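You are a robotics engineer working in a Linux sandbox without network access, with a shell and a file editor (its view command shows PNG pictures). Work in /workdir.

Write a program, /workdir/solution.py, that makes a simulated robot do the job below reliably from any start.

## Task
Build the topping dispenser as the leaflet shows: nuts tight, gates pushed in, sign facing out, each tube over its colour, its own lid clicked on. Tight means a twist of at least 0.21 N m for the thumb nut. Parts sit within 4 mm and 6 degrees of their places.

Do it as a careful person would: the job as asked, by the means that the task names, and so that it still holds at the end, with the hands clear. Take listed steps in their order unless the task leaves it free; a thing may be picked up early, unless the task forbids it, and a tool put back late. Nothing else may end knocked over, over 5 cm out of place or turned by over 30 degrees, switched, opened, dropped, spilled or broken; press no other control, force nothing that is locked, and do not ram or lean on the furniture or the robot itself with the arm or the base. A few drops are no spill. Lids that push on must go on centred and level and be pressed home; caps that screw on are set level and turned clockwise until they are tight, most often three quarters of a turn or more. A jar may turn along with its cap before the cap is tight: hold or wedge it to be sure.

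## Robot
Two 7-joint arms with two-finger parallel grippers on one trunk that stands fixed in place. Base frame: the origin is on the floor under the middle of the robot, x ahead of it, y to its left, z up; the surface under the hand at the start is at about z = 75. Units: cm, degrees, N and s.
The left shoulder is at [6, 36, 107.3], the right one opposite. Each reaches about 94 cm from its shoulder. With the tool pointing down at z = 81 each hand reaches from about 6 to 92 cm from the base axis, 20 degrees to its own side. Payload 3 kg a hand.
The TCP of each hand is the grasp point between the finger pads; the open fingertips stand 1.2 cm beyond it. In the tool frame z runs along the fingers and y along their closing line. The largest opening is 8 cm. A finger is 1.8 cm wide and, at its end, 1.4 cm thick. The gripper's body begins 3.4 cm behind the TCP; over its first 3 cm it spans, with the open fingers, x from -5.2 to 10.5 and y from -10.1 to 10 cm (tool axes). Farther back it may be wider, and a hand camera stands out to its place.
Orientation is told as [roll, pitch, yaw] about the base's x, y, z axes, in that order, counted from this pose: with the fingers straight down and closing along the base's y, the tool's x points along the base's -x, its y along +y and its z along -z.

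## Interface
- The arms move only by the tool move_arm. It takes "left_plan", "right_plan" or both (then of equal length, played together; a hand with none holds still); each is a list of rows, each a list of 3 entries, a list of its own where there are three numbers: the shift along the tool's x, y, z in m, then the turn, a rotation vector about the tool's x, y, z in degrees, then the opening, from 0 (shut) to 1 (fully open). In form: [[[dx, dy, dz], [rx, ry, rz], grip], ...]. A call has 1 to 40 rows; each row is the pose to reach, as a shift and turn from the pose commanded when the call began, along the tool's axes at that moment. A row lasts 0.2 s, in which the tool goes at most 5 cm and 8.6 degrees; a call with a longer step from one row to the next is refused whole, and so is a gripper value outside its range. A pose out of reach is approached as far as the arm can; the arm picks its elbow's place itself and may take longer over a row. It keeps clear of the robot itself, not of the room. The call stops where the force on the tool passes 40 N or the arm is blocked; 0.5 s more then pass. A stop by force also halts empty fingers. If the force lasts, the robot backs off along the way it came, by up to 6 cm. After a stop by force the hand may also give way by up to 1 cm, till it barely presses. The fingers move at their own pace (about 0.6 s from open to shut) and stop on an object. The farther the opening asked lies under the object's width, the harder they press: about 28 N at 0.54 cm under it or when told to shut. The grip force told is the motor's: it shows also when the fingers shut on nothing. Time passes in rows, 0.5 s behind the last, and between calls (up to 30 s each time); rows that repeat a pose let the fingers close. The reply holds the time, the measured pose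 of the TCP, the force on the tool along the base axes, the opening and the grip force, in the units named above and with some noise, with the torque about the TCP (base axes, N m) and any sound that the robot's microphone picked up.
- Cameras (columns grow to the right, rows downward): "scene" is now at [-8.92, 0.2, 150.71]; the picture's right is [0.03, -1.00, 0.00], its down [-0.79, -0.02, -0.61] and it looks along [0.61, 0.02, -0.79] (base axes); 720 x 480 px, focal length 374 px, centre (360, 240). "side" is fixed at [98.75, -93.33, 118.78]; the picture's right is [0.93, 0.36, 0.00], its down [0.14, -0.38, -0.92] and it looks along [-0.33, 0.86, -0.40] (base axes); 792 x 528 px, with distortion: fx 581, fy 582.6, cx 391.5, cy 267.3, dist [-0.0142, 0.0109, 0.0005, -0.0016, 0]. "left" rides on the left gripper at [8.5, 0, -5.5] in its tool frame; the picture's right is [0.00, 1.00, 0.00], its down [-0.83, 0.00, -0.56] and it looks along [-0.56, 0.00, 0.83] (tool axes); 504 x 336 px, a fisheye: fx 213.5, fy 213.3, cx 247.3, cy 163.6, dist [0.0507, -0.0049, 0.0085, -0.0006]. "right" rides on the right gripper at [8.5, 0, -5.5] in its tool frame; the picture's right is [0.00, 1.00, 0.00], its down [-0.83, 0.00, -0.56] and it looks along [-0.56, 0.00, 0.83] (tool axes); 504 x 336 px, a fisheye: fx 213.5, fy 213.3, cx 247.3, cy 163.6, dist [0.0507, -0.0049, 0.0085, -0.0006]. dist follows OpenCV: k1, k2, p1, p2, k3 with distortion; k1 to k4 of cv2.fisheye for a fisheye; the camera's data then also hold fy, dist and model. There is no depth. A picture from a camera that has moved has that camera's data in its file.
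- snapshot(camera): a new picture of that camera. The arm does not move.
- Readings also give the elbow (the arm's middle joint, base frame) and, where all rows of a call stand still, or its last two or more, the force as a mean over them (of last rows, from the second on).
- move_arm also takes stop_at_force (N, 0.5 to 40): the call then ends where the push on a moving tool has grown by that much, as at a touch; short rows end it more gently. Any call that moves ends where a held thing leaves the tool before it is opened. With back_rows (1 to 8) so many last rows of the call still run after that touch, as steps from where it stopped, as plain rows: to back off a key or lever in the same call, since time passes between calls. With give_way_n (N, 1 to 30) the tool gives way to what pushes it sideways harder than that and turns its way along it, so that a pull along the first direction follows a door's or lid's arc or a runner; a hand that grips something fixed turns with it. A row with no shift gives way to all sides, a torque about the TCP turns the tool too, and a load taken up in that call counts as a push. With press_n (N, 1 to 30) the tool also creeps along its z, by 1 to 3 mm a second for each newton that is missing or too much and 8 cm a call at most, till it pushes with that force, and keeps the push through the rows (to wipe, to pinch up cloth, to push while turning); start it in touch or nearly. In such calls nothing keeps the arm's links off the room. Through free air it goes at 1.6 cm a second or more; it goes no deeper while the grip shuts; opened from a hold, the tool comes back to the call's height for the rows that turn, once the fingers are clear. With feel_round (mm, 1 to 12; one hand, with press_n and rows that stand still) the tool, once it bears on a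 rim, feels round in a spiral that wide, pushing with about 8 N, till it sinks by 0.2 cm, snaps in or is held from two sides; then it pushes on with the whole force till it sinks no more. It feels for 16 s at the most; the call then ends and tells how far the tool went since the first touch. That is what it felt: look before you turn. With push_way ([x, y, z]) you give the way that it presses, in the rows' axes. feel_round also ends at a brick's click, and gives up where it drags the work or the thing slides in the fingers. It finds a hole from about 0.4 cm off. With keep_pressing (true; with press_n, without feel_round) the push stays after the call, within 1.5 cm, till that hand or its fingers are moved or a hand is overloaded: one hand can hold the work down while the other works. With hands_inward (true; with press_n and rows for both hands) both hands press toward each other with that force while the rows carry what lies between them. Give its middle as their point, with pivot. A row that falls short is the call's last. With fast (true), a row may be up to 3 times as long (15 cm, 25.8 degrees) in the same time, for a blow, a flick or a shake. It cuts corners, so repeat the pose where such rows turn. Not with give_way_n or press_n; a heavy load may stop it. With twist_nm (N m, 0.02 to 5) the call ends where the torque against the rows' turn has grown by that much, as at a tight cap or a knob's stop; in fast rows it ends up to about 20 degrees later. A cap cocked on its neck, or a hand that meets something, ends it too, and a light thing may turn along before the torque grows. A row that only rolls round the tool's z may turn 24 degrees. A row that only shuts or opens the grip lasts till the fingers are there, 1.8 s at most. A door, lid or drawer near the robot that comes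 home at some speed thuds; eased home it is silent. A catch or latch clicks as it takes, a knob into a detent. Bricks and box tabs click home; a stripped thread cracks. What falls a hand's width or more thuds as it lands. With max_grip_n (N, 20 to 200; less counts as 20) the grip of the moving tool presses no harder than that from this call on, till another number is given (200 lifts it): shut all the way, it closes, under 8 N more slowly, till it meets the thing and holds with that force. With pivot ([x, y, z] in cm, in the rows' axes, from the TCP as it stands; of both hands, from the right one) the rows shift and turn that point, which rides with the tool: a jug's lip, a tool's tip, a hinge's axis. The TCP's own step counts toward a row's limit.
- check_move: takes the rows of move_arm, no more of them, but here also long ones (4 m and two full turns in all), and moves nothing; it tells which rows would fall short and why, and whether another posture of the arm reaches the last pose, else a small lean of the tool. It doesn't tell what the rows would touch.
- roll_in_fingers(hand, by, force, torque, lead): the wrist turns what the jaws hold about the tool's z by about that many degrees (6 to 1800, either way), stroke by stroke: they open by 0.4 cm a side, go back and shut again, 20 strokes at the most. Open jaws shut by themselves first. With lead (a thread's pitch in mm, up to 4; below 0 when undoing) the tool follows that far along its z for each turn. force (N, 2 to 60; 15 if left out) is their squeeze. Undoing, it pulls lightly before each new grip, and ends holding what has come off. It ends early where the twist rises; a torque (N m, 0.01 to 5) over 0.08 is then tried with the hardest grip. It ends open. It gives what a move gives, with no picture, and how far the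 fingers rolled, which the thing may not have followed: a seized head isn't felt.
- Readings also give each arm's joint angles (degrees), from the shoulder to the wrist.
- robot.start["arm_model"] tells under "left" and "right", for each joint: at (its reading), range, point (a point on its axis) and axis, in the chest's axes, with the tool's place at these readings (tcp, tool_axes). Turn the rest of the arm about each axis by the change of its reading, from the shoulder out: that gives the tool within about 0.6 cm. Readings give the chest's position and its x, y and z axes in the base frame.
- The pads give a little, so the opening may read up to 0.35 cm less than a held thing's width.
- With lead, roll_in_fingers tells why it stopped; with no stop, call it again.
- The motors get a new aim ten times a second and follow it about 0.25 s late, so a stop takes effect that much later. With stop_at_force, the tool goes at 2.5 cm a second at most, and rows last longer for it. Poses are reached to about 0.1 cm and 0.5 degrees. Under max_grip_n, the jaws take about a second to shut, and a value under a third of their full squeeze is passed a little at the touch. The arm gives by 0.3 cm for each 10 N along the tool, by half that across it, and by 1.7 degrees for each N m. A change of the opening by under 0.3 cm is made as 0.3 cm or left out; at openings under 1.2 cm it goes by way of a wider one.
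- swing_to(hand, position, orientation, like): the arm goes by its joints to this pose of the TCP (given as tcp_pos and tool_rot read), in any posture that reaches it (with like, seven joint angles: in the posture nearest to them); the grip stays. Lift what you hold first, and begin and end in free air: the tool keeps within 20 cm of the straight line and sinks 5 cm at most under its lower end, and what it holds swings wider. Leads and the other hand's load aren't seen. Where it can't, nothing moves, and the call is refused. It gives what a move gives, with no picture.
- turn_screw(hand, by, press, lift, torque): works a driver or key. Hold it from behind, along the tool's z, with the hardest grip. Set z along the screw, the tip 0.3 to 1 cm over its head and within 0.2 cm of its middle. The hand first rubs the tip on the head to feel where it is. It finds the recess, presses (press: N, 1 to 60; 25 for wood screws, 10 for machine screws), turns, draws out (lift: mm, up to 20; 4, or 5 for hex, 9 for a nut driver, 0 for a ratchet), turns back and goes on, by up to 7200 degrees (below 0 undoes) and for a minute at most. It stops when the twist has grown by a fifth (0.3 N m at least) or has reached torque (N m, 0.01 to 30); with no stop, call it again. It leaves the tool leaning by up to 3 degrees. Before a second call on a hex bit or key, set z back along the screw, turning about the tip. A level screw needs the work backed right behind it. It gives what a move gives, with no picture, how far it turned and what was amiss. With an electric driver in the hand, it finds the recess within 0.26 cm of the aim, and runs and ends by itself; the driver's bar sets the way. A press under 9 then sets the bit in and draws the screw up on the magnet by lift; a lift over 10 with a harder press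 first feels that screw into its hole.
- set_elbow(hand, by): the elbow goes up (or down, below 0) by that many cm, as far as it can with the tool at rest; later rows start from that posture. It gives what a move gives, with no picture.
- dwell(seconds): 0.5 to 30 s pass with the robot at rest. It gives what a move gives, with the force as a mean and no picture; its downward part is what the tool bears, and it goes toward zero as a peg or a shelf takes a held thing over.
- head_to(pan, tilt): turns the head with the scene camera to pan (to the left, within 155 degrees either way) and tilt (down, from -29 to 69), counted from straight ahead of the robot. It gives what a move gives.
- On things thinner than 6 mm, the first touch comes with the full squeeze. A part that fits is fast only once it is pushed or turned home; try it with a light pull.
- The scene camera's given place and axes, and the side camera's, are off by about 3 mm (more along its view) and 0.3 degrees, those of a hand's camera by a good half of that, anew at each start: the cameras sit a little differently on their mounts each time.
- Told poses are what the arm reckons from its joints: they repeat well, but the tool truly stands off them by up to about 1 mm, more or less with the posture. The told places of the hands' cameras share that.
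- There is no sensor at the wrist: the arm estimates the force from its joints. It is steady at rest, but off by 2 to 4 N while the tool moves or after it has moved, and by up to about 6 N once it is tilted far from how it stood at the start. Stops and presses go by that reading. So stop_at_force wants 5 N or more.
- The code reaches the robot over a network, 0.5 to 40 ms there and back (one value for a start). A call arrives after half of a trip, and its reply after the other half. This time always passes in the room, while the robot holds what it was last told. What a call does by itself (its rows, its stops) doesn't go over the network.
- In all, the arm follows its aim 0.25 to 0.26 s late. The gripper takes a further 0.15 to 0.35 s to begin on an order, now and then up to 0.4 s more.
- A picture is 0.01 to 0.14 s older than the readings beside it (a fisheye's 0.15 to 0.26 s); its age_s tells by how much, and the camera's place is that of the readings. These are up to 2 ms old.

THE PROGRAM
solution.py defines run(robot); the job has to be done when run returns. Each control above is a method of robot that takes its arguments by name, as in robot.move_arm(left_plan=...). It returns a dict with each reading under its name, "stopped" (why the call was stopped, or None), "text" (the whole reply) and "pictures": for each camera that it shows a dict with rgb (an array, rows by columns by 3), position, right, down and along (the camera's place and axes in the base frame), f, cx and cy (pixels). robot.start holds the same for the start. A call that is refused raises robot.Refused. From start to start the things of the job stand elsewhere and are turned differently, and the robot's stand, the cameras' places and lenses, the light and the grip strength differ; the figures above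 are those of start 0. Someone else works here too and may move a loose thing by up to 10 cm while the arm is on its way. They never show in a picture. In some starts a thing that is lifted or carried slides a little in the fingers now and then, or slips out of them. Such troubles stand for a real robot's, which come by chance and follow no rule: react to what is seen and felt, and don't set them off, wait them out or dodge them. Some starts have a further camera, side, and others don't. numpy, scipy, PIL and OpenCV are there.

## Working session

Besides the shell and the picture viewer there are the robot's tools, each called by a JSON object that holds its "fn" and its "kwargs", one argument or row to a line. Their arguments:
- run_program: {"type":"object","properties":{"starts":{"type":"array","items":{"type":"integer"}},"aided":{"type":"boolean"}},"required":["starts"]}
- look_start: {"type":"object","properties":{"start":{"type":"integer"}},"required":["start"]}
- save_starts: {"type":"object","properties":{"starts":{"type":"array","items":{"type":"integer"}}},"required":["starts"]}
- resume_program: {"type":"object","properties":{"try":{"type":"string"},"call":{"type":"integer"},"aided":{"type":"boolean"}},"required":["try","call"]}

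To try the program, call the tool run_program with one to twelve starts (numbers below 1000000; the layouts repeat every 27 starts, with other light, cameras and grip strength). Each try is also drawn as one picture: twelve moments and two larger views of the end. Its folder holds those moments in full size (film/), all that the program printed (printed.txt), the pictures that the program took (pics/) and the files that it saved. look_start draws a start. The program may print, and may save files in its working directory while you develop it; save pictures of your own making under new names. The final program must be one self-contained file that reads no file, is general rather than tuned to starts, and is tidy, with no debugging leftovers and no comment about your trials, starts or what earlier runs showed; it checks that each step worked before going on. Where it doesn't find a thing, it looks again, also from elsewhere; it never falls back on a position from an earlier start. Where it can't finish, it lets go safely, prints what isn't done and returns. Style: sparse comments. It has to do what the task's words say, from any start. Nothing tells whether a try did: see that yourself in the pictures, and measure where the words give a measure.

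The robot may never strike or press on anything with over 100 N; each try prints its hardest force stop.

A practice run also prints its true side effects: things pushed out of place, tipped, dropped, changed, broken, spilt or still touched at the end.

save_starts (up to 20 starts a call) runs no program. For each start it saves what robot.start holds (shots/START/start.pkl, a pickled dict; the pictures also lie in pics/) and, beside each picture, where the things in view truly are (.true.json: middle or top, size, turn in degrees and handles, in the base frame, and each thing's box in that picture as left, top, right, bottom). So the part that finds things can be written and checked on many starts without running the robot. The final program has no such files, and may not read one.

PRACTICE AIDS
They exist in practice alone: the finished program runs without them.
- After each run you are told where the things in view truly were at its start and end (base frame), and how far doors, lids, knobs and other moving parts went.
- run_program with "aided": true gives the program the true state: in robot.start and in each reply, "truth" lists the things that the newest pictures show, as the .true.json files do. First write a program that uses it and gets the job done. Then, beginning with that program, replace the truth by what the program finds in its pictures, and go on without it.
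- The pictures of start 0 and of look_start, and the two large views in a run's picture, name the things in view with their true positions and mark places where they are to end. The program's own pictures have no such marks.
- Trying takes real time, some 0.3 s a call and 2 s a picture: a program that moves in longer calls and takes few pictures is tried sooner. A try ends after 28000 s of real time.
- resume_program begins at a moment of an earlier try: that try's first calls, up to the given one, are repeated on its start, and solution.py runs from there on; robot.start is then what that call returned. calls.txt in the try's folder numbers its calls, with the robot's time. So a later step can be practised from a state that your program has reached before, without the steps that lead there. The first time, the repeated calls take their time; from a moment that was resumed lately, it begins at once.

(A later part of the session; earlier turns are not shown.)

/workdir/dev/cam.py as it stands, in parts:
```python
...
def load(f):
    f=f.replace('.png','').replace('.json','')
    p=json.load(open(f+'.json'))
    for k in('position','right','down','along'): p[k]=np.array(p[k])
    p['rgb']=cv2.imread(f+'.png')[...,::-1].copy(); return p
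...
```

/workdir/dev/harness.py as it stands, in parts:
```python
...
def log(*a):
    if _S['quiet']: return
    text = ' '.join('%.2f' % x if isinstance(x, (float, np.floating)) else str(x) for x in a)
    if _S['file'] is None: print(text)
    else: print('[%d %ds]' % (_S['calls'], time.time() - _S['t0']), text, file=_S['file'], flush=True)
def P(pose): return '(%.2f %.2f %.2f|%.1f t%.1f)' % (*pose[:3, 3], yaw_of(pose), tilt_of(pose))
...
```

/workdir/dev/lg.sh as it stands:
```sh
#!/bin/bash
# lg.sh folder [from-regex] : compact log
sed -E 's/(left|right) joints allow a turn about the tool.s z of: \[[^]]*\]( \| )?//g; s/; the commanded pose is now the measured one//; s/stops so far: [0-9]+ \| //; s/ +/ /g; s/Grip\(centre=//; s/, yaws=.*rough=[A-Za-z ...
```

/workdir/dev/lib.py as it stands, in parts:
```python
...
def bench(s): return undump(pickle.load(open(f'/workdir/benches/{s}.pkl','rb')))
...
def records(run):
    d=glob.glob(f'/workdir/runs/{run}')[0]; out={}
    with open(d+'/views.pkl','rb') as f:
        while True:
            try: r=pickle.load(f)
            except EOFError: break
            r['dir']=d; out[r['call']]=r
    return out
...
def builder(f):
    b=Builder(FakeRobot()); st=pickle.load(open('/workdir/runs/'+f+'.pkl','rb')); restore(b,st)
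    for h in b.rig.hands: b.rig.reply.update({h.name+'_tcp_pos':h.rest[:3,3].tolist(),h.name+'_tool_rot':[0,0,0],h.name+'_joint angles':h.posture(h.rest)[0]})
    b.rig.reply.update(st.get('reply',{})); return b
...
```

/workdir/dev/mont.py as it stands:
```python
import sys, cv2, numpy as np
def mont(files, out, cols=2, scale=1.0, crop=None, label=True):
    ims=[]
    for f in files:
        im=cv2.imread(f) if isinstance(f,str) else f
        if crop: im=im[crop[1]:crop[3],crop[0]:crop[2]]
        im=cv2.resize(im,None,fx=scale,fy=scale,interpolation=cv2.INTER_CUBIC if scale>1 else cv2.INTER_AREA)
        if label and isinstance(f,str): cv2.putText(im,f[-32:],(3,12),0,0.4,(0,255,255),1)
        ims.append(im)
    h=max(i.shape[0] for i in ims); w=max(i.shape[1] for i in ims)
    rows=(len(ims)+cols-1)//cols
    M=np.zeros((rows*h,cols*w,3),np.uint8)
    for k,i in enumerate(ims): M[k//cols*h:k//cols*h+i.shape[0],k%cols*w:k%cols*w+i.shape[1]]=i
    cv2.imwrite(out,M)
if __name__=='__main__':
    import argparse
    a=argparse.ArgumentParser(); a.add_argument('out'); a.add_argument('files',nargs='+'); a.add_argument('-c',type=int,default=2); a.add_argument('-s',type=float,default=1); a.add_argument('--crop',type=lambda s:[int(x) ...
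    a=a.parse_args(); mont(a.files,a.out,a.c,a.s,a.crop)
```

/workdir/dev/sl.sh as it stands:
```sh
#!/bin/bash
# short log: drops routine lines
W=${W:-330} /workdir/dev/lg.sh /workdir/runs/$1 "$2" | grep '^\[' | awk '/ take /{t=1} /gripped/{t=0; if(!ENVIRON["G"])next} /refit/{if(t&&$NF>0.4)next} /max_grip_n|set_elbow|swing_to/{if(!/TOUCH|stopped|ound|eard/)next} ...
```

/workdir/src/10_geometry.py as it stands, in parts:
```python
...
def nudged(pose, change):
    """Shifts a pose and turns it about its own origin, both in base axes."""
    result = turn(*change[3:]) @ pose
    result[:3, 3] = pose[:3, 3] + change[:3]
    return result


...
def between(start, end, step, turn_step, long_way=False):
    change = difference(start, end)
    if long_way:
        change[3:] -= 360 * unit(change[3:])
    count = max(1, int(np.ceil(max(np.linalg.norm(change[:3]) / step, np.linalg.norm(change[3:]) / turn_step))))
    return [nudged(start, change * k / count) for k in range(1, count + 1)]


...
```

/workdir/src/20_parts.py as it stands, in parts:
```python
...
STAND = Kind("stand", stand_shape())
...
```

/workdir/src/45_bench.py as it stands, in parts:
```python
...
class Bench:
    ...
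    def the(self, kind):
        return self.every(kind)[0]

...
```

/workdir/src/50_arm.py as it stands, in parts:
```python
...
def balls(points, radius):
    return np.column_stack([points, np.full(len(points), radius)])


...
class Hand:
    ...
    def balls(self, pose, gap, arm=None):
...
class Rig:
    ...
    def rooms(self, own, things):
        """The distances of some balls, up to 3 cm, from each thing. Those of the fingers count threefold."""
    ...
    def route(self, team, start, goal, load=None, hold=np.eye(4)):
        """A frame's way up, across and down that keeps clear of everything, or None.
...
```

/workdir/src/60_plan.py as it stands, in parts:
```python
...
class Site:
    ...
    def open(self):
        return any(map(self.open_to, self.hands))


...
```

```bash
cd /workdir && G=1 W=200 dev/sl.sh 035_start64 "STEP 14" | grep -v "elbow" | head -120
```

```text
[354] STEP 14 slide gate
[354] take slide gate (82.89 15.41 75.00|86.6) left (0, -2.9, 2.0) lean 15 2.85
[364] gripped 2.81 19.6 [-.6 .3 .1] [ 0 0 -.03 -.1 .01 -.19]
[368] hold [-.05 -.01] .44 SLID [ 0 0 -.11 0 .13 0 ] .53 SLID [ .06 0 -.16 -.21 .58 -.04] .49 gap 2.81
[372] take slide gate (75.39 -1.11 75.00|30.0) right (0, -3.4, 2.0) lean 0 2.58
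[383] gripped 2.81 18.9 [-.9 .5 -.2] [ 0 -.02 .02 .14 -.04 -.17]
[387] brace left (7.81 .70 15.38|-.0 t135.0) [-.12 -.7 -.71]
[393] {'press_n': 25, 'keep_pressing': True, 'push_way': [.71, -.0, .71]} left [64.03, 15.17, 90.44] F [-5.0, .0, 24.8] gap 1.45 
[393] braced [ .13 .01 .06 -.5 .02 -.25] [-5. 0 24.8]
[397] hold [0 -.01] .72 gap 2.81
[397] refit valve body (61.21 .09 83.40|80.1) [-.05 .01 0 0 0 -.25] .65
[399] hold [0 .] .72 gap 2.81
[399] refit valve body (61.22 .11 83.40|80.0) [ .01 .02 0 0 0 -.15] .63
[403] shove 4.89 [-.05 -.03 .06 -.2 ] [-1.6 -.1 1.3] [-3.8 -.2 23.8]
[404] shove 4.40 [-.01 -.24 .06 -.3 ] [ 3.4 -1.3 1. ] [-4.4 -.2 24.6]
[405] shove 3.91 [-.08 -.28 .14 -.2 ] [ 9.6 -3.4 .3] [-5. .1 25.1]
[406] shove 3.42 [-.05 -.01 .08 .1 ] [12.5 -2. -.1] [-5.2 .1 25.2]
[407] shove 2.93 [-.02 .01 .03 -.2 ] [12.4 -.8 1.2] [-4.2 -.1 24.1]
[408] shove 2.44 [-.02 -.01 0 .4 ] [10 -1.3 .3] [-3.6 -.9 23.6]
[409] shove 1.95 [-.02 -.02 .01 -.1 ] [11.2 -3.1 2.1] [-4.5 -.1 24.6]
[410] shove 1.46 [ .02 -.06 0 0 ] [10.9 -3.2 2.8] [-4.8 -.1 24.9]
[411] shove .97 [-.01 .04 0 -.1 ] [11.2 -.8 3.2] [-4.9 -.2 25. ]
[412] shove .48 [ .01 -.01 .03 0 ] [11.1 -1.3 1.8] [-4.4 -.2 24.4]
[413] shove -.01 [ .01 -.01 .02 0 ] [11.7 -3.2 2.7] [-4.7 .1 24.8]
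[414] shove -.50 [-.02 -.42 .07 -.5 ] [17.7 -.9 2.5] [-5.3 0 25.2]
[418] refit valve body (61.30 .08 83.40|79.9) [ .08 -.03 0 0 0 -.08] .62
[418] sticks out [ 0 -.11 0 0 0 .05] .44
[420] seated [-.02 .05 .08 1.3 4.94 .03] .51
[420] STEP 15 slide gate
[420] take slide gate (37.82 46.49 75.00|-148.6) left (0, -2.52, 2.4) lean 15 7.04
[432] gripped 1.35 20.3 [.5 1.4 .7] [-.02 -.03 .04 .05 -.09 .16]
[435] hold [-.01 .01] .59 gap 1.35
[441] hold [.01 .02] .54 gap 1.35
[455] refit stand (63.24 7.35 75.00|80.4) [-.03 0 0 0 0 .04] .40
[455] refit bridge (62.51 7.57 84.40|80.4) [ .01 -.01 0 0 0 -.02] .46
[455] take slide gate (78.40 4.88 75.00|-120.0) left (0, -2.52, 2.4) lean 15 5.98
[465] gripped 1.35 20.2 [ .7 .7 -.1] [-.04 .01 -.05 .16 -.32 .26]
[469] hold [ .03 -.01] .48 SLID [ .24 0 -.02 0 6.16 0 ] .44 SLID [ .26 -.01 -.26 .33 -.27 -.12] .50 gap 1.35
[473] take slide gate (78.39 -4.12 75.00|-60.0) right (0, -3.4, 2.0) lean 0 2.80
[488] gripped 2.81 17.7 [-1.5 -.6 -.5] [ .02 -.03 -.04 0 0 .32]
[493] brace left (14.59 .70 13.78|-180.0 t120.0) [-.14 -.85 -.5 ]
[499] {'press_n': 25, 'keep_pressing': True, 'push_way': [-.87, -.0, .5]} left [65.18, 21.9, 88.86] F [2.2, -.6, 26.7] gap 1.55 
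[499] braced [ .19 .05 .08 -.54 -.21 -.04] [ 2.2 -.6 26.7]
[502] hold [-.04 -.01] .61 SLID [-.06 -.01 .01 0 -1.66 0 ] .59 SLID [-.2 .01 .46 -.01 5.41 -.03] .62 gap 2.81
[504] hold [ .02 -.01] .78 gap 2.81
[504] refit valve body (62.34 7.70 83.40|80.5) [-.16 .13 0 0 0 .12] .67
[508] shove 4.99 [-.02 .01 -.03 .19] [-.8 .8 -2.2] [ 1.9 .1 24.5]
[509] shove 4.49 [-.08 -.26 .24 -.51] [ 7.2 .3 -.9] [ 1.5 -.3 24.4]
[510] shove 3.99 [-.16 -.59 .51 -.41] [19. -1.8 4.6] [ 1.5 -.4 24.8]
[511] shove 3.49 [-.25 .14 -.57 .39] [12.4 -6.7 -.3] [ .4 -.8 23.8]
[512] shove 2.99 [-.23 -.06 -.32 -.41] [13.7 -9.6 -5.2] [-.3 -1.2 24.1]
[513] shove 2.49 [.24 .26 .02 .29] [ 1.8 -1.8 -4.3] [-.9 -2.9 25.3]
[514] shove 2.00 [ .39 .11 .24 -.31] [ 9.6 3. -3. ] [-.9 -2. 26.1]
[515] shove 1.50 [ .11 -.31 .31 -.01] [18.1 3.5 .6] [-.7 -2.3 25.4]
[516] shove 1.00 [-.05 -.41 .54 -.01] [25. 2.4 6.5] [-.7 0 26.7]
[517] shove .50 [-.18 .39 -.33 .39] [12.9 -1.7 6.7] [ 1.9 .5 23.7]
[518] shove -.00 [-.18 -.08 -.28 -.11] [15. -2.3 1.1] [ 2.1 .8 27. ]
[519] shove -.50 [-.07 -.12 -.04 -.21] [18.5 -4.5 -.6] [ .6 1. 24.5]
[523] refit valve body (62.02 7.33 83.40|80.0) [-.32 -.37 0 0 0 -.48] .21
[523] sticks out [-.2 -1.27 0 0 0 -.14] .32
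[527] TROUBLE the slide gate has slipped
[541] refit stand (62.85 7.29 75.00|81.8) [-.39 -.05 0 0 0 1.46] .14
[571] found again stand []
[571] TROUBLE the stand can't be found
[582] refit stand (62.66 7.26 75.00|84.0) [-.58 -.08 0 0 0 3.64] .15
[611] found again stand []
[611] TROUBLE the stand can't be found
[622] refit stand (62.69 7.31 75.00|83.8) [-.55 -.04 0 0 0 3.4 ] .15
[651] found again stand []
[651] TROUBLE the stand can't be found
[660] refit stand (62.66 7.27 75.00|83.9) [-.59 -.08 0 0 0 3.53] .15
[690] found again stand []
[690] TROUBLE the stand can't be found
[692] end; cpu 148.16
```

```bash
cd /workdir && cat > /tmp/t.py <<'EOF'
exec(open('/workdir/dev/lib.py').read())
B=builder('035_start73/state_04'); R=records('035_start73'); h=B.rig.hands[1]; st=B.bench.the(STAND)
rng=np.random.default_rng(0); print(P(R[121]['tool']))
for k in range(12):
    path=B.rig.route(h.alone,h.pose,nudged(R[121]['tool'],rng.normal(0,1,6)*[.15,.15,.15,.5,.5,.5]))
    print('top %.1f'%max(p[2,3] for p in path),'rows %.1f'%min(B.rig.rooms(h.balls(p,h.gap),[st])[0] for p in path),'swept %.1f'%min(B.rig.rooms(h.balls(p,h.gap),[st])[0] for a,b in zip([h.pose]+path,path) for p in between(a,b,.4,2)))
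EOF
python /tmp/t.py; G=1 W=250 dev/sl.sh 035_start64 "^.43[2-9]" | head -12;  G=1 W=250 dev/sl.sh 035_start67 "STEP 1 " | grep "draw\|stand (\|elbow" | tail -22 | head -16; grep -h "draw\|TROUBLE" runs/034_start31/log.txt | cut -c1-200
```

```text
(45.39 -22.56 88.45|-165.3 t169.9)
top 90.0 rows 3.0 swept 2.8
top 88.3 rows 1.3 swept -0.6
top 90.0 rows 3.0 swept 2.8
top 88.4 rows 1.2 swept -0.7
top 88.3 rows 1.2 swept -0.6
top 90.0 rows 3.0 swept 2.8
top 90.0 rows 3.0 swept 2.8
top 88.5 rows 1.3 swept -0.6
top 88.5 rows 1.3 swept -0.6
top 90.0 rows 3.0 swept 2.8
top 90.0 rows 3.0 swept 2.8
top 88.5 rows 1.3 swept -0.6
[432] gripped 1.35 20.3 [.5 1.4 .7] [-.02 -.03 .04 .05 -.09 .16]
[435] hold [-.01 .01] .59 gap 1.35
[436] elbow [-1.33 -2.12 -.56] [ 39.8 68.2 -16.1 53.6 2.2 52.5 63.4]
[438] elbow [-1.33 -2.07 -.61] [ 39.8 71.4 -16.3 51.7 1.9 51.2 64.3]
[440] elbow [ .89 2.59 -.33] [ 11.3 62.4 14.4 61.8 2.1 59.7 -102.7]
[441] hold [.01 .02] .54 gap 1.35
[455] refit stand (63.24 7.35 75.00|80.4) [-.03 0 0 0 0 .04] .40
[455] refit bridge (62.51 7.57 84.40|80.4) [ .01 -.01 0 0 0 -.02] .46
[455] take slide gate (78.40 4.88 75.00|-120.0) left (0, -2.52, 2.4) lean 15 5.98
[457] elbow [ 1.04 2.95 -.45] [ 9.2 55.5 17.3 63. .9 65.6 -100.7]
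[465] gripped 1.35 20.2 [ .7 .7 -.1] [-.04 .01 -.05 .16 -.32 .26]
[467] elbow [ 1.03 2.98 -.56] [ 10.1 64. 16.8 61. -.5 59.5 -102.1]
[189] elbow [ 2.11 3.25 -.41] [ 10.2 23. 22.3 107.7 -10.7 51.2 7.2]
[191] elbow [ 2.14 3.32 -.41] [ 10 23.3 22.6 107.5 -11.1 51.3 -63.1]
[193] elbow [ 2.15 3.33 -.41] [ 10 23.3 22.6 107.5 -11.2 51.3 -63.1]
[195] refit stand (59.24 3.54 75.00|93.5) [-.89 -.22 0 0 0 3.5 ] .51
[197] elbow [ 1.43 2.79 -.23] [ -7.3 10.9 31.6 135.2 -4.1 50.9 -167.6]
[207] elbow [ .81 1.46 -.16] [ 16.9 23. 7.4 134.8 -.8 37.2 -170.4]
[215] elbow [-.89 3.04 -.14] [ -4.8 -24.3 -12.7 135.6 -5.7 68.5 -14.3]
[250] elbow [ .44 3.69 -.36] [ 14.6 20.7 -17.6 137.2 10.4 33.5 -11.7]
[327] elbow [-.91 3.02 -.14] [ -4.9 -24.3 -12.7 135.6 -5.7 68.4 -14.3]
[354] elbow [ 2.06 2.21 -.36] [ 29.9 37.8 14. 87. -10.3 56.5 -9.6]
[356] elbow [-.88 2.94 -.13] [ -5.8 -24.5 -12.2 136.1 -5.2 67.9 -15. ]
[377] elbow [ 2.34 -2.9 -.42] [ 19.7 28.2 19.3 99.3 -11. 54.2 -63.3]
[378] refit stand (59.29 3.60 75.00|93.2) [ .05 .06 0 0 0 -.29] .57
[379] elbow [ 2.33 -2.91 -.41] [ 19.7 28.2 19.3 99.3 -11. 54.2 -63.3]
[386] elbow [-.88 2.92 -.13] [ -5.8 -24.5 -12.1 136.1 -5.2 67.9 -15. ]
[424] elbow [ 1.65 2.51 -.25] [ 14.6 21.8 18. 108.7 -8.2 51. 5.6]
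[170 299s]   draw towed left (67.46 -17.65 75.00|-97.5 t0.0) (61.22 -15.96 75.00|-71.3 t0.0) 1.77
[188 330s]   draw swung right (60.84 -16.18 75.00|-73.2 t0.0) (51.09 9.75 75.00|120.0 t0.0) 1.77
[212 387s]   draw towed left (52.60 11.58 75.00|128.9 t0.0) (51.05 10.03 75.00|119.8 t0.0) 1.77
[213 389s] TROUBLE a move was stopped: stopped in row 5 (left hand): the force on the tool passed its limit at 40 N (the readings are from after the stop); the commanded pose is now the measured one
[227 409s]   draw towed left (51.87 10.98 75.00|125.3 t0.0) (50.99 9.99 75.00|120.0 t0.0) 1.77
[612 1661s] TROUBLE the other hand can't hold the stand
[776 2432s] TROUBLE there is no way to take the tube
[782 2451s] TROUBLE there is no way to take the tube
[788 2474s] TROUBLE there is no way to take the tube
```

View /workdir/runs/035_start64/film.png

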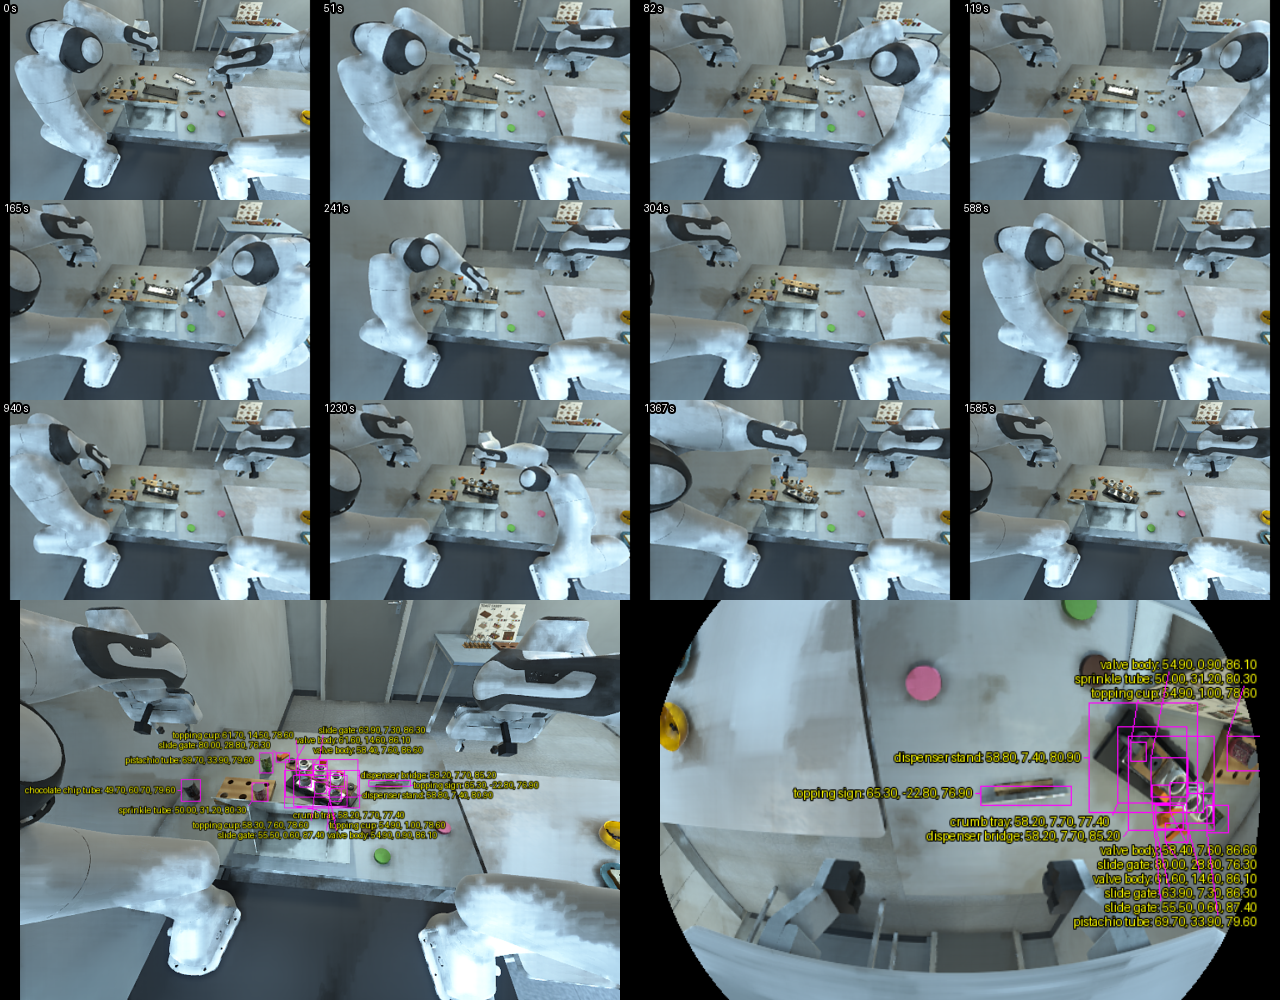

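```bash
cd /workdir && cat > dev/gates.py <<'EOF'
import re,sys,glob
for f in sorted(sum([glob.glob(f'/workdir/runs/{p}*/log.txt') for p in sys.argv[1:]],[])):
    row=None
    for l in open(f):
        n=lambda s:[float(x) for x in re.findall(r'-?\d+\.?\d*',s)]
        if ' brace ' in l: row=[f.split('/')[3],'brace %.0f,%.0f'%tuple(n(l.split('brace')[1])[:2])]
        elif ' shove ' in l and row:
            v=n(l.split('shove')[1]); row.append('%.1f:%.0f'%(v[0]-v[2],(v[5]**2+v[6]**2)**.5)+('(%+.2f)'%v[3] if len(row)<6 else ''))
        elif 'refit valve' in l and row and len(row)>2: row.append('moved %s'%n(l.split('[')[2])[:2]); print(' '.join(row)); row=None
EOF
python dev/gates.py 03
```

```text
032_start20 brace 72,3 5.0:1(+0.03) 4.5:2(+0.05) 4.1:6(+0.11) 3.5:6(+0.06) 3.0:5 2.4:6 2.1:6 1.4:5 1.1:5 0.4:6 -0.0:6 -0.2:12 moved [-0.01, 0.03]
032_start20 brace 6,7 5.0:2(-0.00) 4.6:3(+0.05) 4.2:7(+0.10) 3.6:10(+0.04) 3.0:9 2.5:10 2.0:11 1.4:11 1.0:11 0.5:12 0.1:11 -0.3:16 moved [0.01, 0.04]
032_start20 brace 56,6 5.0:2(+0.02) 4.6:3(+0.03) 4.2:9(+0.12) 3.6:13(+0.13) 3.0:13 2.5:15 2.0:14 1.5:12 1.1:14 0.5:15 0.1:15 -0.4:17 moved [-0.28, 0.18]
034_start31 brace 31,7 5.0:3(-0.02) 4.6:9(+0.20) 4.2:11(+0.19) 3.6:17(+0.07) 2.9:17 2.4:16 2.1:17 1.5:17 0.9:17 0.5:16 0.1:17 -0.4:20 moved [-0.12, -0.14]
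034_start31 brace 10,7 5.0:1(+0.05) 4.6:5(+0.00) 4.0:9(+0.06) 3.5:9(+0.08) 3.0:10 2.4:10 2.0:10 1.6:10 0.9:10 0.5:9 0.0:10 -0.2:17 moved [0.02, -0.02]
034_start31 brace 53,4 4.9:2(-0.00) 4.6:5(-0.01) 4.2:8(+0.08) 3.4:9(+0.04) 3.0:8 2.5:8 2.0:8 1.4:8 1.0:9 0.5:8 0.0:8 -0.1:18 moved [0.03, 0.07]
035_start58 brace 14,-5 4.9:1(-0.01) 4.5:5(+0.07) 4.2:10(+0.15) 3.5:11(+0.10) 3.0:11 2.5:13 1.9:12 1.5:12 0.9:13 0.5:11 0.0:13 -0.3:19 moved [-0.04, -0.14]
035_start58 brace -14,1 4.9:2(-0.05) 4.6:8(+0.05) 4.2:13(+0.12) 3.7:18(+0.13) 3.0:19 2.5:17 1.9:19 1.5:17 1.0:19 0.5:18 0.0:18 -0.2:28 moved [0.02, -0.01]
035_start58 brace -8,1 5.0:2(-0.00) 4.7:5(+0.05) 4.2:11(+0.10) 3.6:12(+0.11) 3.0:14 2.5:14 2.0:14 1.5:14 0.9:14 0.6:14 0.0:15 -0.1:23 moved [0.07, -0.04]
035_start62 brace 8,1 5.0:1(+0.03) 4.5:3(+0.04) 4.2:7(+0.03) 3.6:11(+0.07) 3.0:12 2.5:12 1.9:13 1.5:13 1.0:12 0.5:13 0.0:12 -0.4:16 moved [-0.06, 0.04]
035_start62 brace -14,1 5.0:2(-0.05) 4.6:4(+0.03) 4.2:11(+0.21) 3.5:11(+0.12) 3.0:11 2.5:11 2.0:13 1.5:12 1.0:9 0.5:10 0.0:11 -0.1:21 moved [0.09, 0.06]
035_start62 brace -8,1 5.0:1(+0.08) 4.6:4(-0.00) 4.2:9(+0.10) 3.7:12(+0.21) 3.0:13 2.4:11 2.1:13 1.5:12 1.0:13 0.4:12 0.1:15 -0.3:19 moved [0.03, -0.04]
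035_start64 brace 8,1 4.9:2(+0.06) 4.6:4(+0.06) 4.2:10(+0.14) 3.4:13(+0.08) 2.9:12 2.4:10 2.0:12 1.5:11 0.9:11 0.5:11 0.0:12 -0.1:18 moved [0.08, -0.03]
035_start64 brace 15,1 5.0:1(-0.03) 4.8:7(+0.24) 4.6:19(+0.51) 3.4:14(-0.57) 3.1:17 2.2:3 1.9:10 1.8:18 1.4:25 0.1:13 0.1:15 -0.4:19 moved [-0.32, -0.37]
```

```bash
cd /workdir && for f in runs/03[2-5]*/log.txt runs/02*/log.txt; do awk -v F=$f '/STEP/{on=($0~/thumb nut/)} on&&/ take /{match($0,/centre=\([^)]*\)/); g=substr($0,RSTART+8,RLENGTH-8); l=$(NF-1)} on&&/ short /{s=$NF} on&&/ hold /{h=$4 $5 $6} on&&/seated/{print F, g, "lean",l, "short", s, h, substr($0,index($0,"seated"))}' $f; done | sed 's/runs.//; s/.log.txt//; s/  */ /g' | head -40; grep -i "heard" runs/035_start67/log.txt | cut -c1-200
```

```text
034_start31 0, 0, 1.95) lean 0 short 1.02 [-0.-0.]0.67 seated [ 0.22 -0.01 0.59 -0.23 -0.1 -0. ] 0.66
034_start31 0, 0, 1.95) lean 0 short 1.13 [-0.020.] seated [ 0.05 -0.06 0.66 -0.6 -0.23 -0. ] 0.66
035_start54 0, 0, 1.95) lean 10 short 0.84 [0.0.]0.75 seated [-0.02 0.03 0.54 -0.08 0.26 -0. ] 0.65
035_start57 0, 0, 1.95) lean 0 short 0.74 [0.01-0. seated [-0.05 -0.13 0.62 0.38 0.02 -0. ] 0.67
035_start57 0, 0, 1.95) lean 15 short 0.74 [0.01-0. seated [ 0.03 -0.19 0.62 0.05 0.28 -0. ] 0.61
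035_start58 0, 0, 1.95) lean 0 short 0.75 [0.0.]0.64 seated [ 0.14 -0.08 0.62 0.09 -0.3 -0. ] 0.63
035_start58 0, 0, 1.95) lean 0 short 0.76 [0.01-0. seated [ 0.13 -0.12 0.63 -1.1 -0.75 0. ] 0.63
035_start62 0, 0, 1.95) lean 0 short 0.75 [-0.010.] seated [ 0.06 -0.11 0.58 0.08 0.3 -0. ] 0.67
035_start62 0, 0, 1.95) lean 0 short 0.83 [0.010.] seated [ 0.05 -0.01 0.65 -0.07 0.75 -0. ] 0.60
035_start64 0, 0, 1.95) lean 10 short 0.90 [0.0.]0.73 seated [-0.06 -0.14 0.69 0.33 0.19 -0. ] 0.62
035_start64 0, 0, 1.95) lean 10 short 1.03 [-0.-0.]0.75 seated [ 0.02 -0.07 0.71 0.39 0.02 -0. ] 0.60
035_start67 0, 0, 1.95) lean 0 short 0.78 [0.020.] seated [ 0.02 -0.11 0.58 0.19 -0.03 -0. ] 0.63
035_start67 0, 0, 1.95) lean 0 short 1.11 [0.02-0.01] seated [ 0.02 -0.23 0.63 1.04 0.83 -0. ] 0.12
035_start67 0, 0, 1.95) lean 0 short 1.11 [0.02-0.01] seated [-0.32 0.08 0.4 1.76 -0.9 0.01] 0.19
035_start70 0, 0, 1.95) lean 0 short 0.75 [0.-0.] seated [ 0.04 -0.16 0.58 -0.28 0.39 -0. ] 0.68
022_start10 0, 0, 1.95) lean 0 short 0.72 [0.0.]0.69 seated [-0.11 0.16 -0.08 0.27 0.21 0. ] 0.67
023_start10 0, 0, 1.95) lean 10 short 1.00 [0.-0.] seated [-0.01 -0.02 -0.08 0.62 0.09 0. ] 0.67
023_start10 0, 0, 1.95) lean 10 short 0.67 [0.-0.] seated [-0.2 0.07 -0.14 -0.32 -0.33 0. ] 0.61
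025_start10 0, 0, 1.95) lean 10 short 0.73 [0.-0.] seated [ 0.04 -0.05 0.63 0.31 0.18 -0. ] 0.66
025_start10 0, 0, 1.95) lean 10 short 0.77 [0.-0.] seated [ 0.01 -0.04 0.66 0.64 -0.01 -0. ] 0.64
025_start20 0, 0, 1.95) lean 0 short 0.75 [0.-0.] seated [ 0.08 -0.23 0.59 -0.28 -0.25 0. ] 0.70
025_start20 0, 0, 1.95) lean 0 short 1.04 [0.-0.] seated [-0.07 -0.16 0.67 -0.81 0.5 -0. ] 0.56
025_start3 0, 0, 1.95) lean 0 short 1.00 [-0.01-0.] seated [ 0.06 -0.22 0.59 0.67 0.23 0. ] 0.65
025_start3 0, 0, 1.95) lean 15 short 0.73 [-0.-0.01]0.62 seated [ 0.03 -0.22 0.56 0.1 0.77 0. ] 0.58
```

```bash
cd /workdir && python -c "
import cv2
im=cv2.imread('runs/035_start67/film.png'); a=cv2.resize(im[720:880,200:440],None,fx=3,fy=3,interpolation=cv2.INTER_CUBIC); b=cv2.resize(im[700:940,1040:1280],None,fx=2,fy=2,interpolation=cv2.INTER_CUBIC)
cv2.imwrite('/tmp/m.png',cv2.hconcat([a,b]))"
```

```text
(no output)
```

View /tmp/m.png

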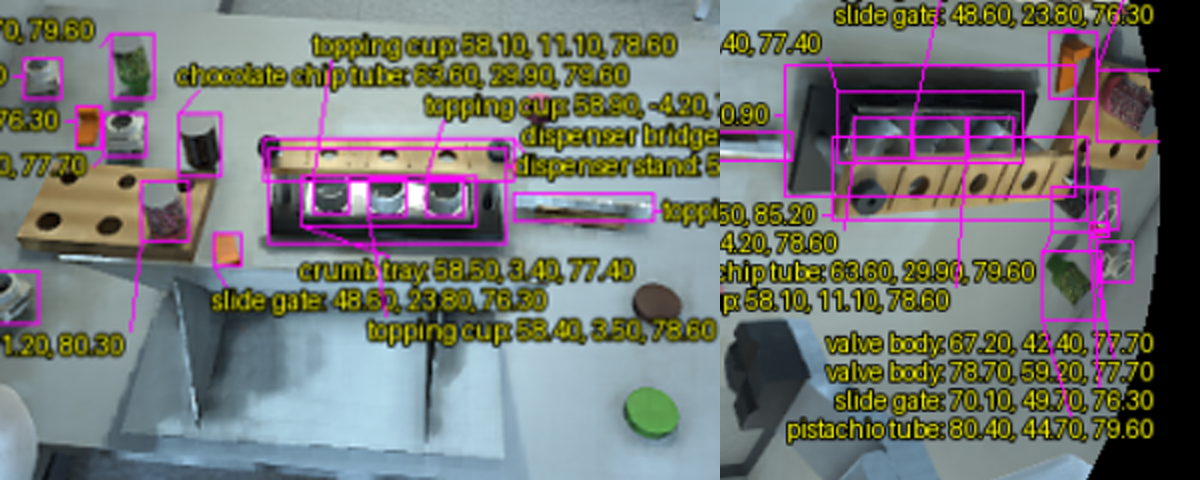

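```bash
cd /workdir && python -c "
import pickle;s=pickle.load(open('shots/0/start.pkl','rb'));print(s['arm_model']['left']['range'])"; grep -B6 -A2 "left the tool\|has slipped" runs/0[12]*/log.txt runs/03[0-4]*/log.txt | grep "take\|gripped\|left the tool\|slipped\|heard" | sed -E 's/runs.//; s/.log.txt//; s/Grip\(centre=//; s/, yaws.*\) lean/ lean/; s/ F \[.*gap/ gap/; s/(left|right) joints allow[^|]*\|//; s/ +/ /g' | cut -c1-230; grep -h "found again" runs/0[23]*/log.txt | cut -c1-120 | head -20
```

```text
[[-164.0, 164.0], [-99.0, 99.0], [-164.0, 164.0], [6.0, 174.0], [-164.0, 164.0], [-33.0, 179.0], [-209.0, 119.0]]
023_start10-[280 693s] gripped 4.03 37.2 [-1.2 0.1 -2.9] [-0.02 0. 0.03 -0.14 0.01 -0.12]
023_start10:[282 696s] move_arm {} left [57.72, 57.23, 90.18] gap 0.00 stopped in row 3 (left hand): the held thing left the tool; the commanded pose is now the measured one
023_start10: raise Trouble(f"the {hand.load.kind.name} has slipped out")
023_start10:<run_path>.Trouble: the valve body has slipped out
024_start10-[292 64s] take slide gate (82.81 15.40 75.00|86.8 t0.0) left (0, -2.9, 2.0), width=2.7 lean 15 3.86
024_start10-[301 75s] gripped 2.80 36.9 [-1.3 -1.4 0.5] [ 0. -0. -0.05 0.31 0.28 -0.04]
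024_start10:[303 78s] move_arm {} left [81.31, 10.22, 89.06] gap 0.00 hardest press of base, trunk or arm so far: 41 N | stops so far: 1 | stopped in row 6 (left hand): the held thing left the tool; the commanded pose is now the m
024_start10:[303 78s] TROUBLE the slide gate has slipped
025_start10-[313 1166s] gripped 4.06 18.2 [-1.6 1.3 0.6] [ 0.01 -0.02 -0.01 -0.48 0.23 0.29]
025_start10:[315 1170s] move_arm {} left [59.24, 46.41, 86.57] gap 3.56 stopped in row 5 (left hand): the held thing left the tool; the commanded pose is now the measured one
025_start10:[315 1170s] TROUBLE the valve body has slipped
025_start10:[316 1171s] TROUBLE the valve body has slipped
025_start3-[306 1088s] gripped 4.06 16.0 [-1.3 1.8 0.4] [ 0. -0.06 0.02 -0.09 0.2 0.07]
025_start3:[308 1092s] move_arm {} left [58.24, 28.42, 89.46] gap 2.88 stopped in row 5 (left hand): the held thing left the tool; the commanded pose is now the measured one
025_start3:[308 1092s] TROUBLE the valve body has slipped
034_start35-[119 212s] gripped 4.82 18.1 [-0.7 -1.1 1.3] [-0.04 0.01 0.02 0.32 -0.36 0.33]
034_start35:[121 215s] move_arm {} left [33.89, -13.4, 87.39] gap 1.15 stopped in row 3 (left hand): the held thing left the tool; the commanded pose is now the measured one
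034_start35:[121 215s] TROUBLE the cup has slipped
034_start35-[179 315s] gripped 5.66 25.2 [-1.3 -2.3 0. ] [ 0.02 0.04 0.02 0.01 0.1 -0.39]
034_start35:[181 319s] move_arm {} left [62.46, 6.89, 96.85] gap 4.65 stopped in row 9 (left hand): the held thing left the tool; the commanded pose is now the measured one
034_start35:[181 319s] TROUBLE the bridge has slipped
[332 126s]   found again slide gate [('(97.12 20.68 76.75|107.7 t160.0)', np.float64(0.31688104463826133)), ('(96.83 22.
[340 1211s]   found again valve body [('(57.99 54.21 75.00|-178.4 t0.0)', np.float64(0.68))]
[321 1281s]   found again valve body [('(75.02 14.72 77.40|90.7 t90.0)', np.float64(0.72))]
[101 244s]   found again cup [('(40.09 -39.96 75.00|0.0 t0.0)', np.float64(0.75))]
[294 375s]   found again tube [('(50.02 31.14 75.65|0.0 t0.0)', np.float64(0.32))]
[107 209s]   found again slide gate [('(44.58 -28.86 75.00|-4.9 t0.0)', np.float64(0.64))]
[207 378s]   found again stand [('(52.61 11.51 75.00|128.9 t0.0)', np.float64(0.66))]
[776 2432s]   found again tube [('(107.53 21.58 75.00|0.0 t0.0)', np.float64(0.24))]
[142 248s]   found again cup [('(34.50 -13.35 75.00|0.0 t0.0)', np.float64(0.64))]
[217 376s]   found again bridge []
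[251 432s]   found again bridge []
[105 468s]   found again stand [('(69.58 4.12 75.00|166.2 t0.0)', np.float64(0.46))]
[571 3848s]   found again stand []
[611 3958s]   found again stand []
[651 4075s]   found again stand []
[690 4183s]   found again stand []
[466 2013s]   found again thumb nut [('(75.66 62.50 76.43|19.4 t90.0)', np.float64(0.26))]
[48 228s]   found again crumb tray [('(77.97 -19.16 75.00|173.1 t0.0)', np.float64(0.61))]
[164 635s]   found again stand []
[199 755s]   found again stand []
```

```bash
cd /workdir && ls && wc -l src/* dev/*.py
```

```text
benches
build.py
dev
pics
runs
shots
solution.py
src
start0
view
   275 src/10_geometry.py
   190 src/20_parts.py
   270 src/30_view.py
   172 src/40_find.py
    93 src/45_bench.py
   348 src/50_arm.py
   353 src/60_plan.py
   394 src/70_handle.py
   240 src/90_run.py
    22 dev/acc.py
    44 dev/base0.py
    25 dev/calibrate_old.py
    45 dev/cam.py
    12 dev/d1.py
    61 dev/dry.py
    25 dev/dry_stubs.py
     8 dev/ed.py
     9 dev/gates.py
    80 dev/harness.py
    80 dev/lib.py
    10 dev/m1.py
    10 dev/m2.py
   106 dev/measure.py
     4 dev/mem.py
    18 dev/mont.py
    17 dev/o1.py
    17 dev/o2.py
    14 dev/ortho0.py
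     7 dev/ov.py
     8 dev/p1.py
    27 dev/p_gate.py
    19 dev/p_sign.py
    13 dev/p_sign2.py
    31 dev/rt.py
     1 dev/short.py
    11 dev/survey.py
    34 dev/tips.py
  3093 total
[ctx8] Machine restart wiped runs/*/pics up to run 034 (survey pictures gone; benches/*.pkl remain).
```

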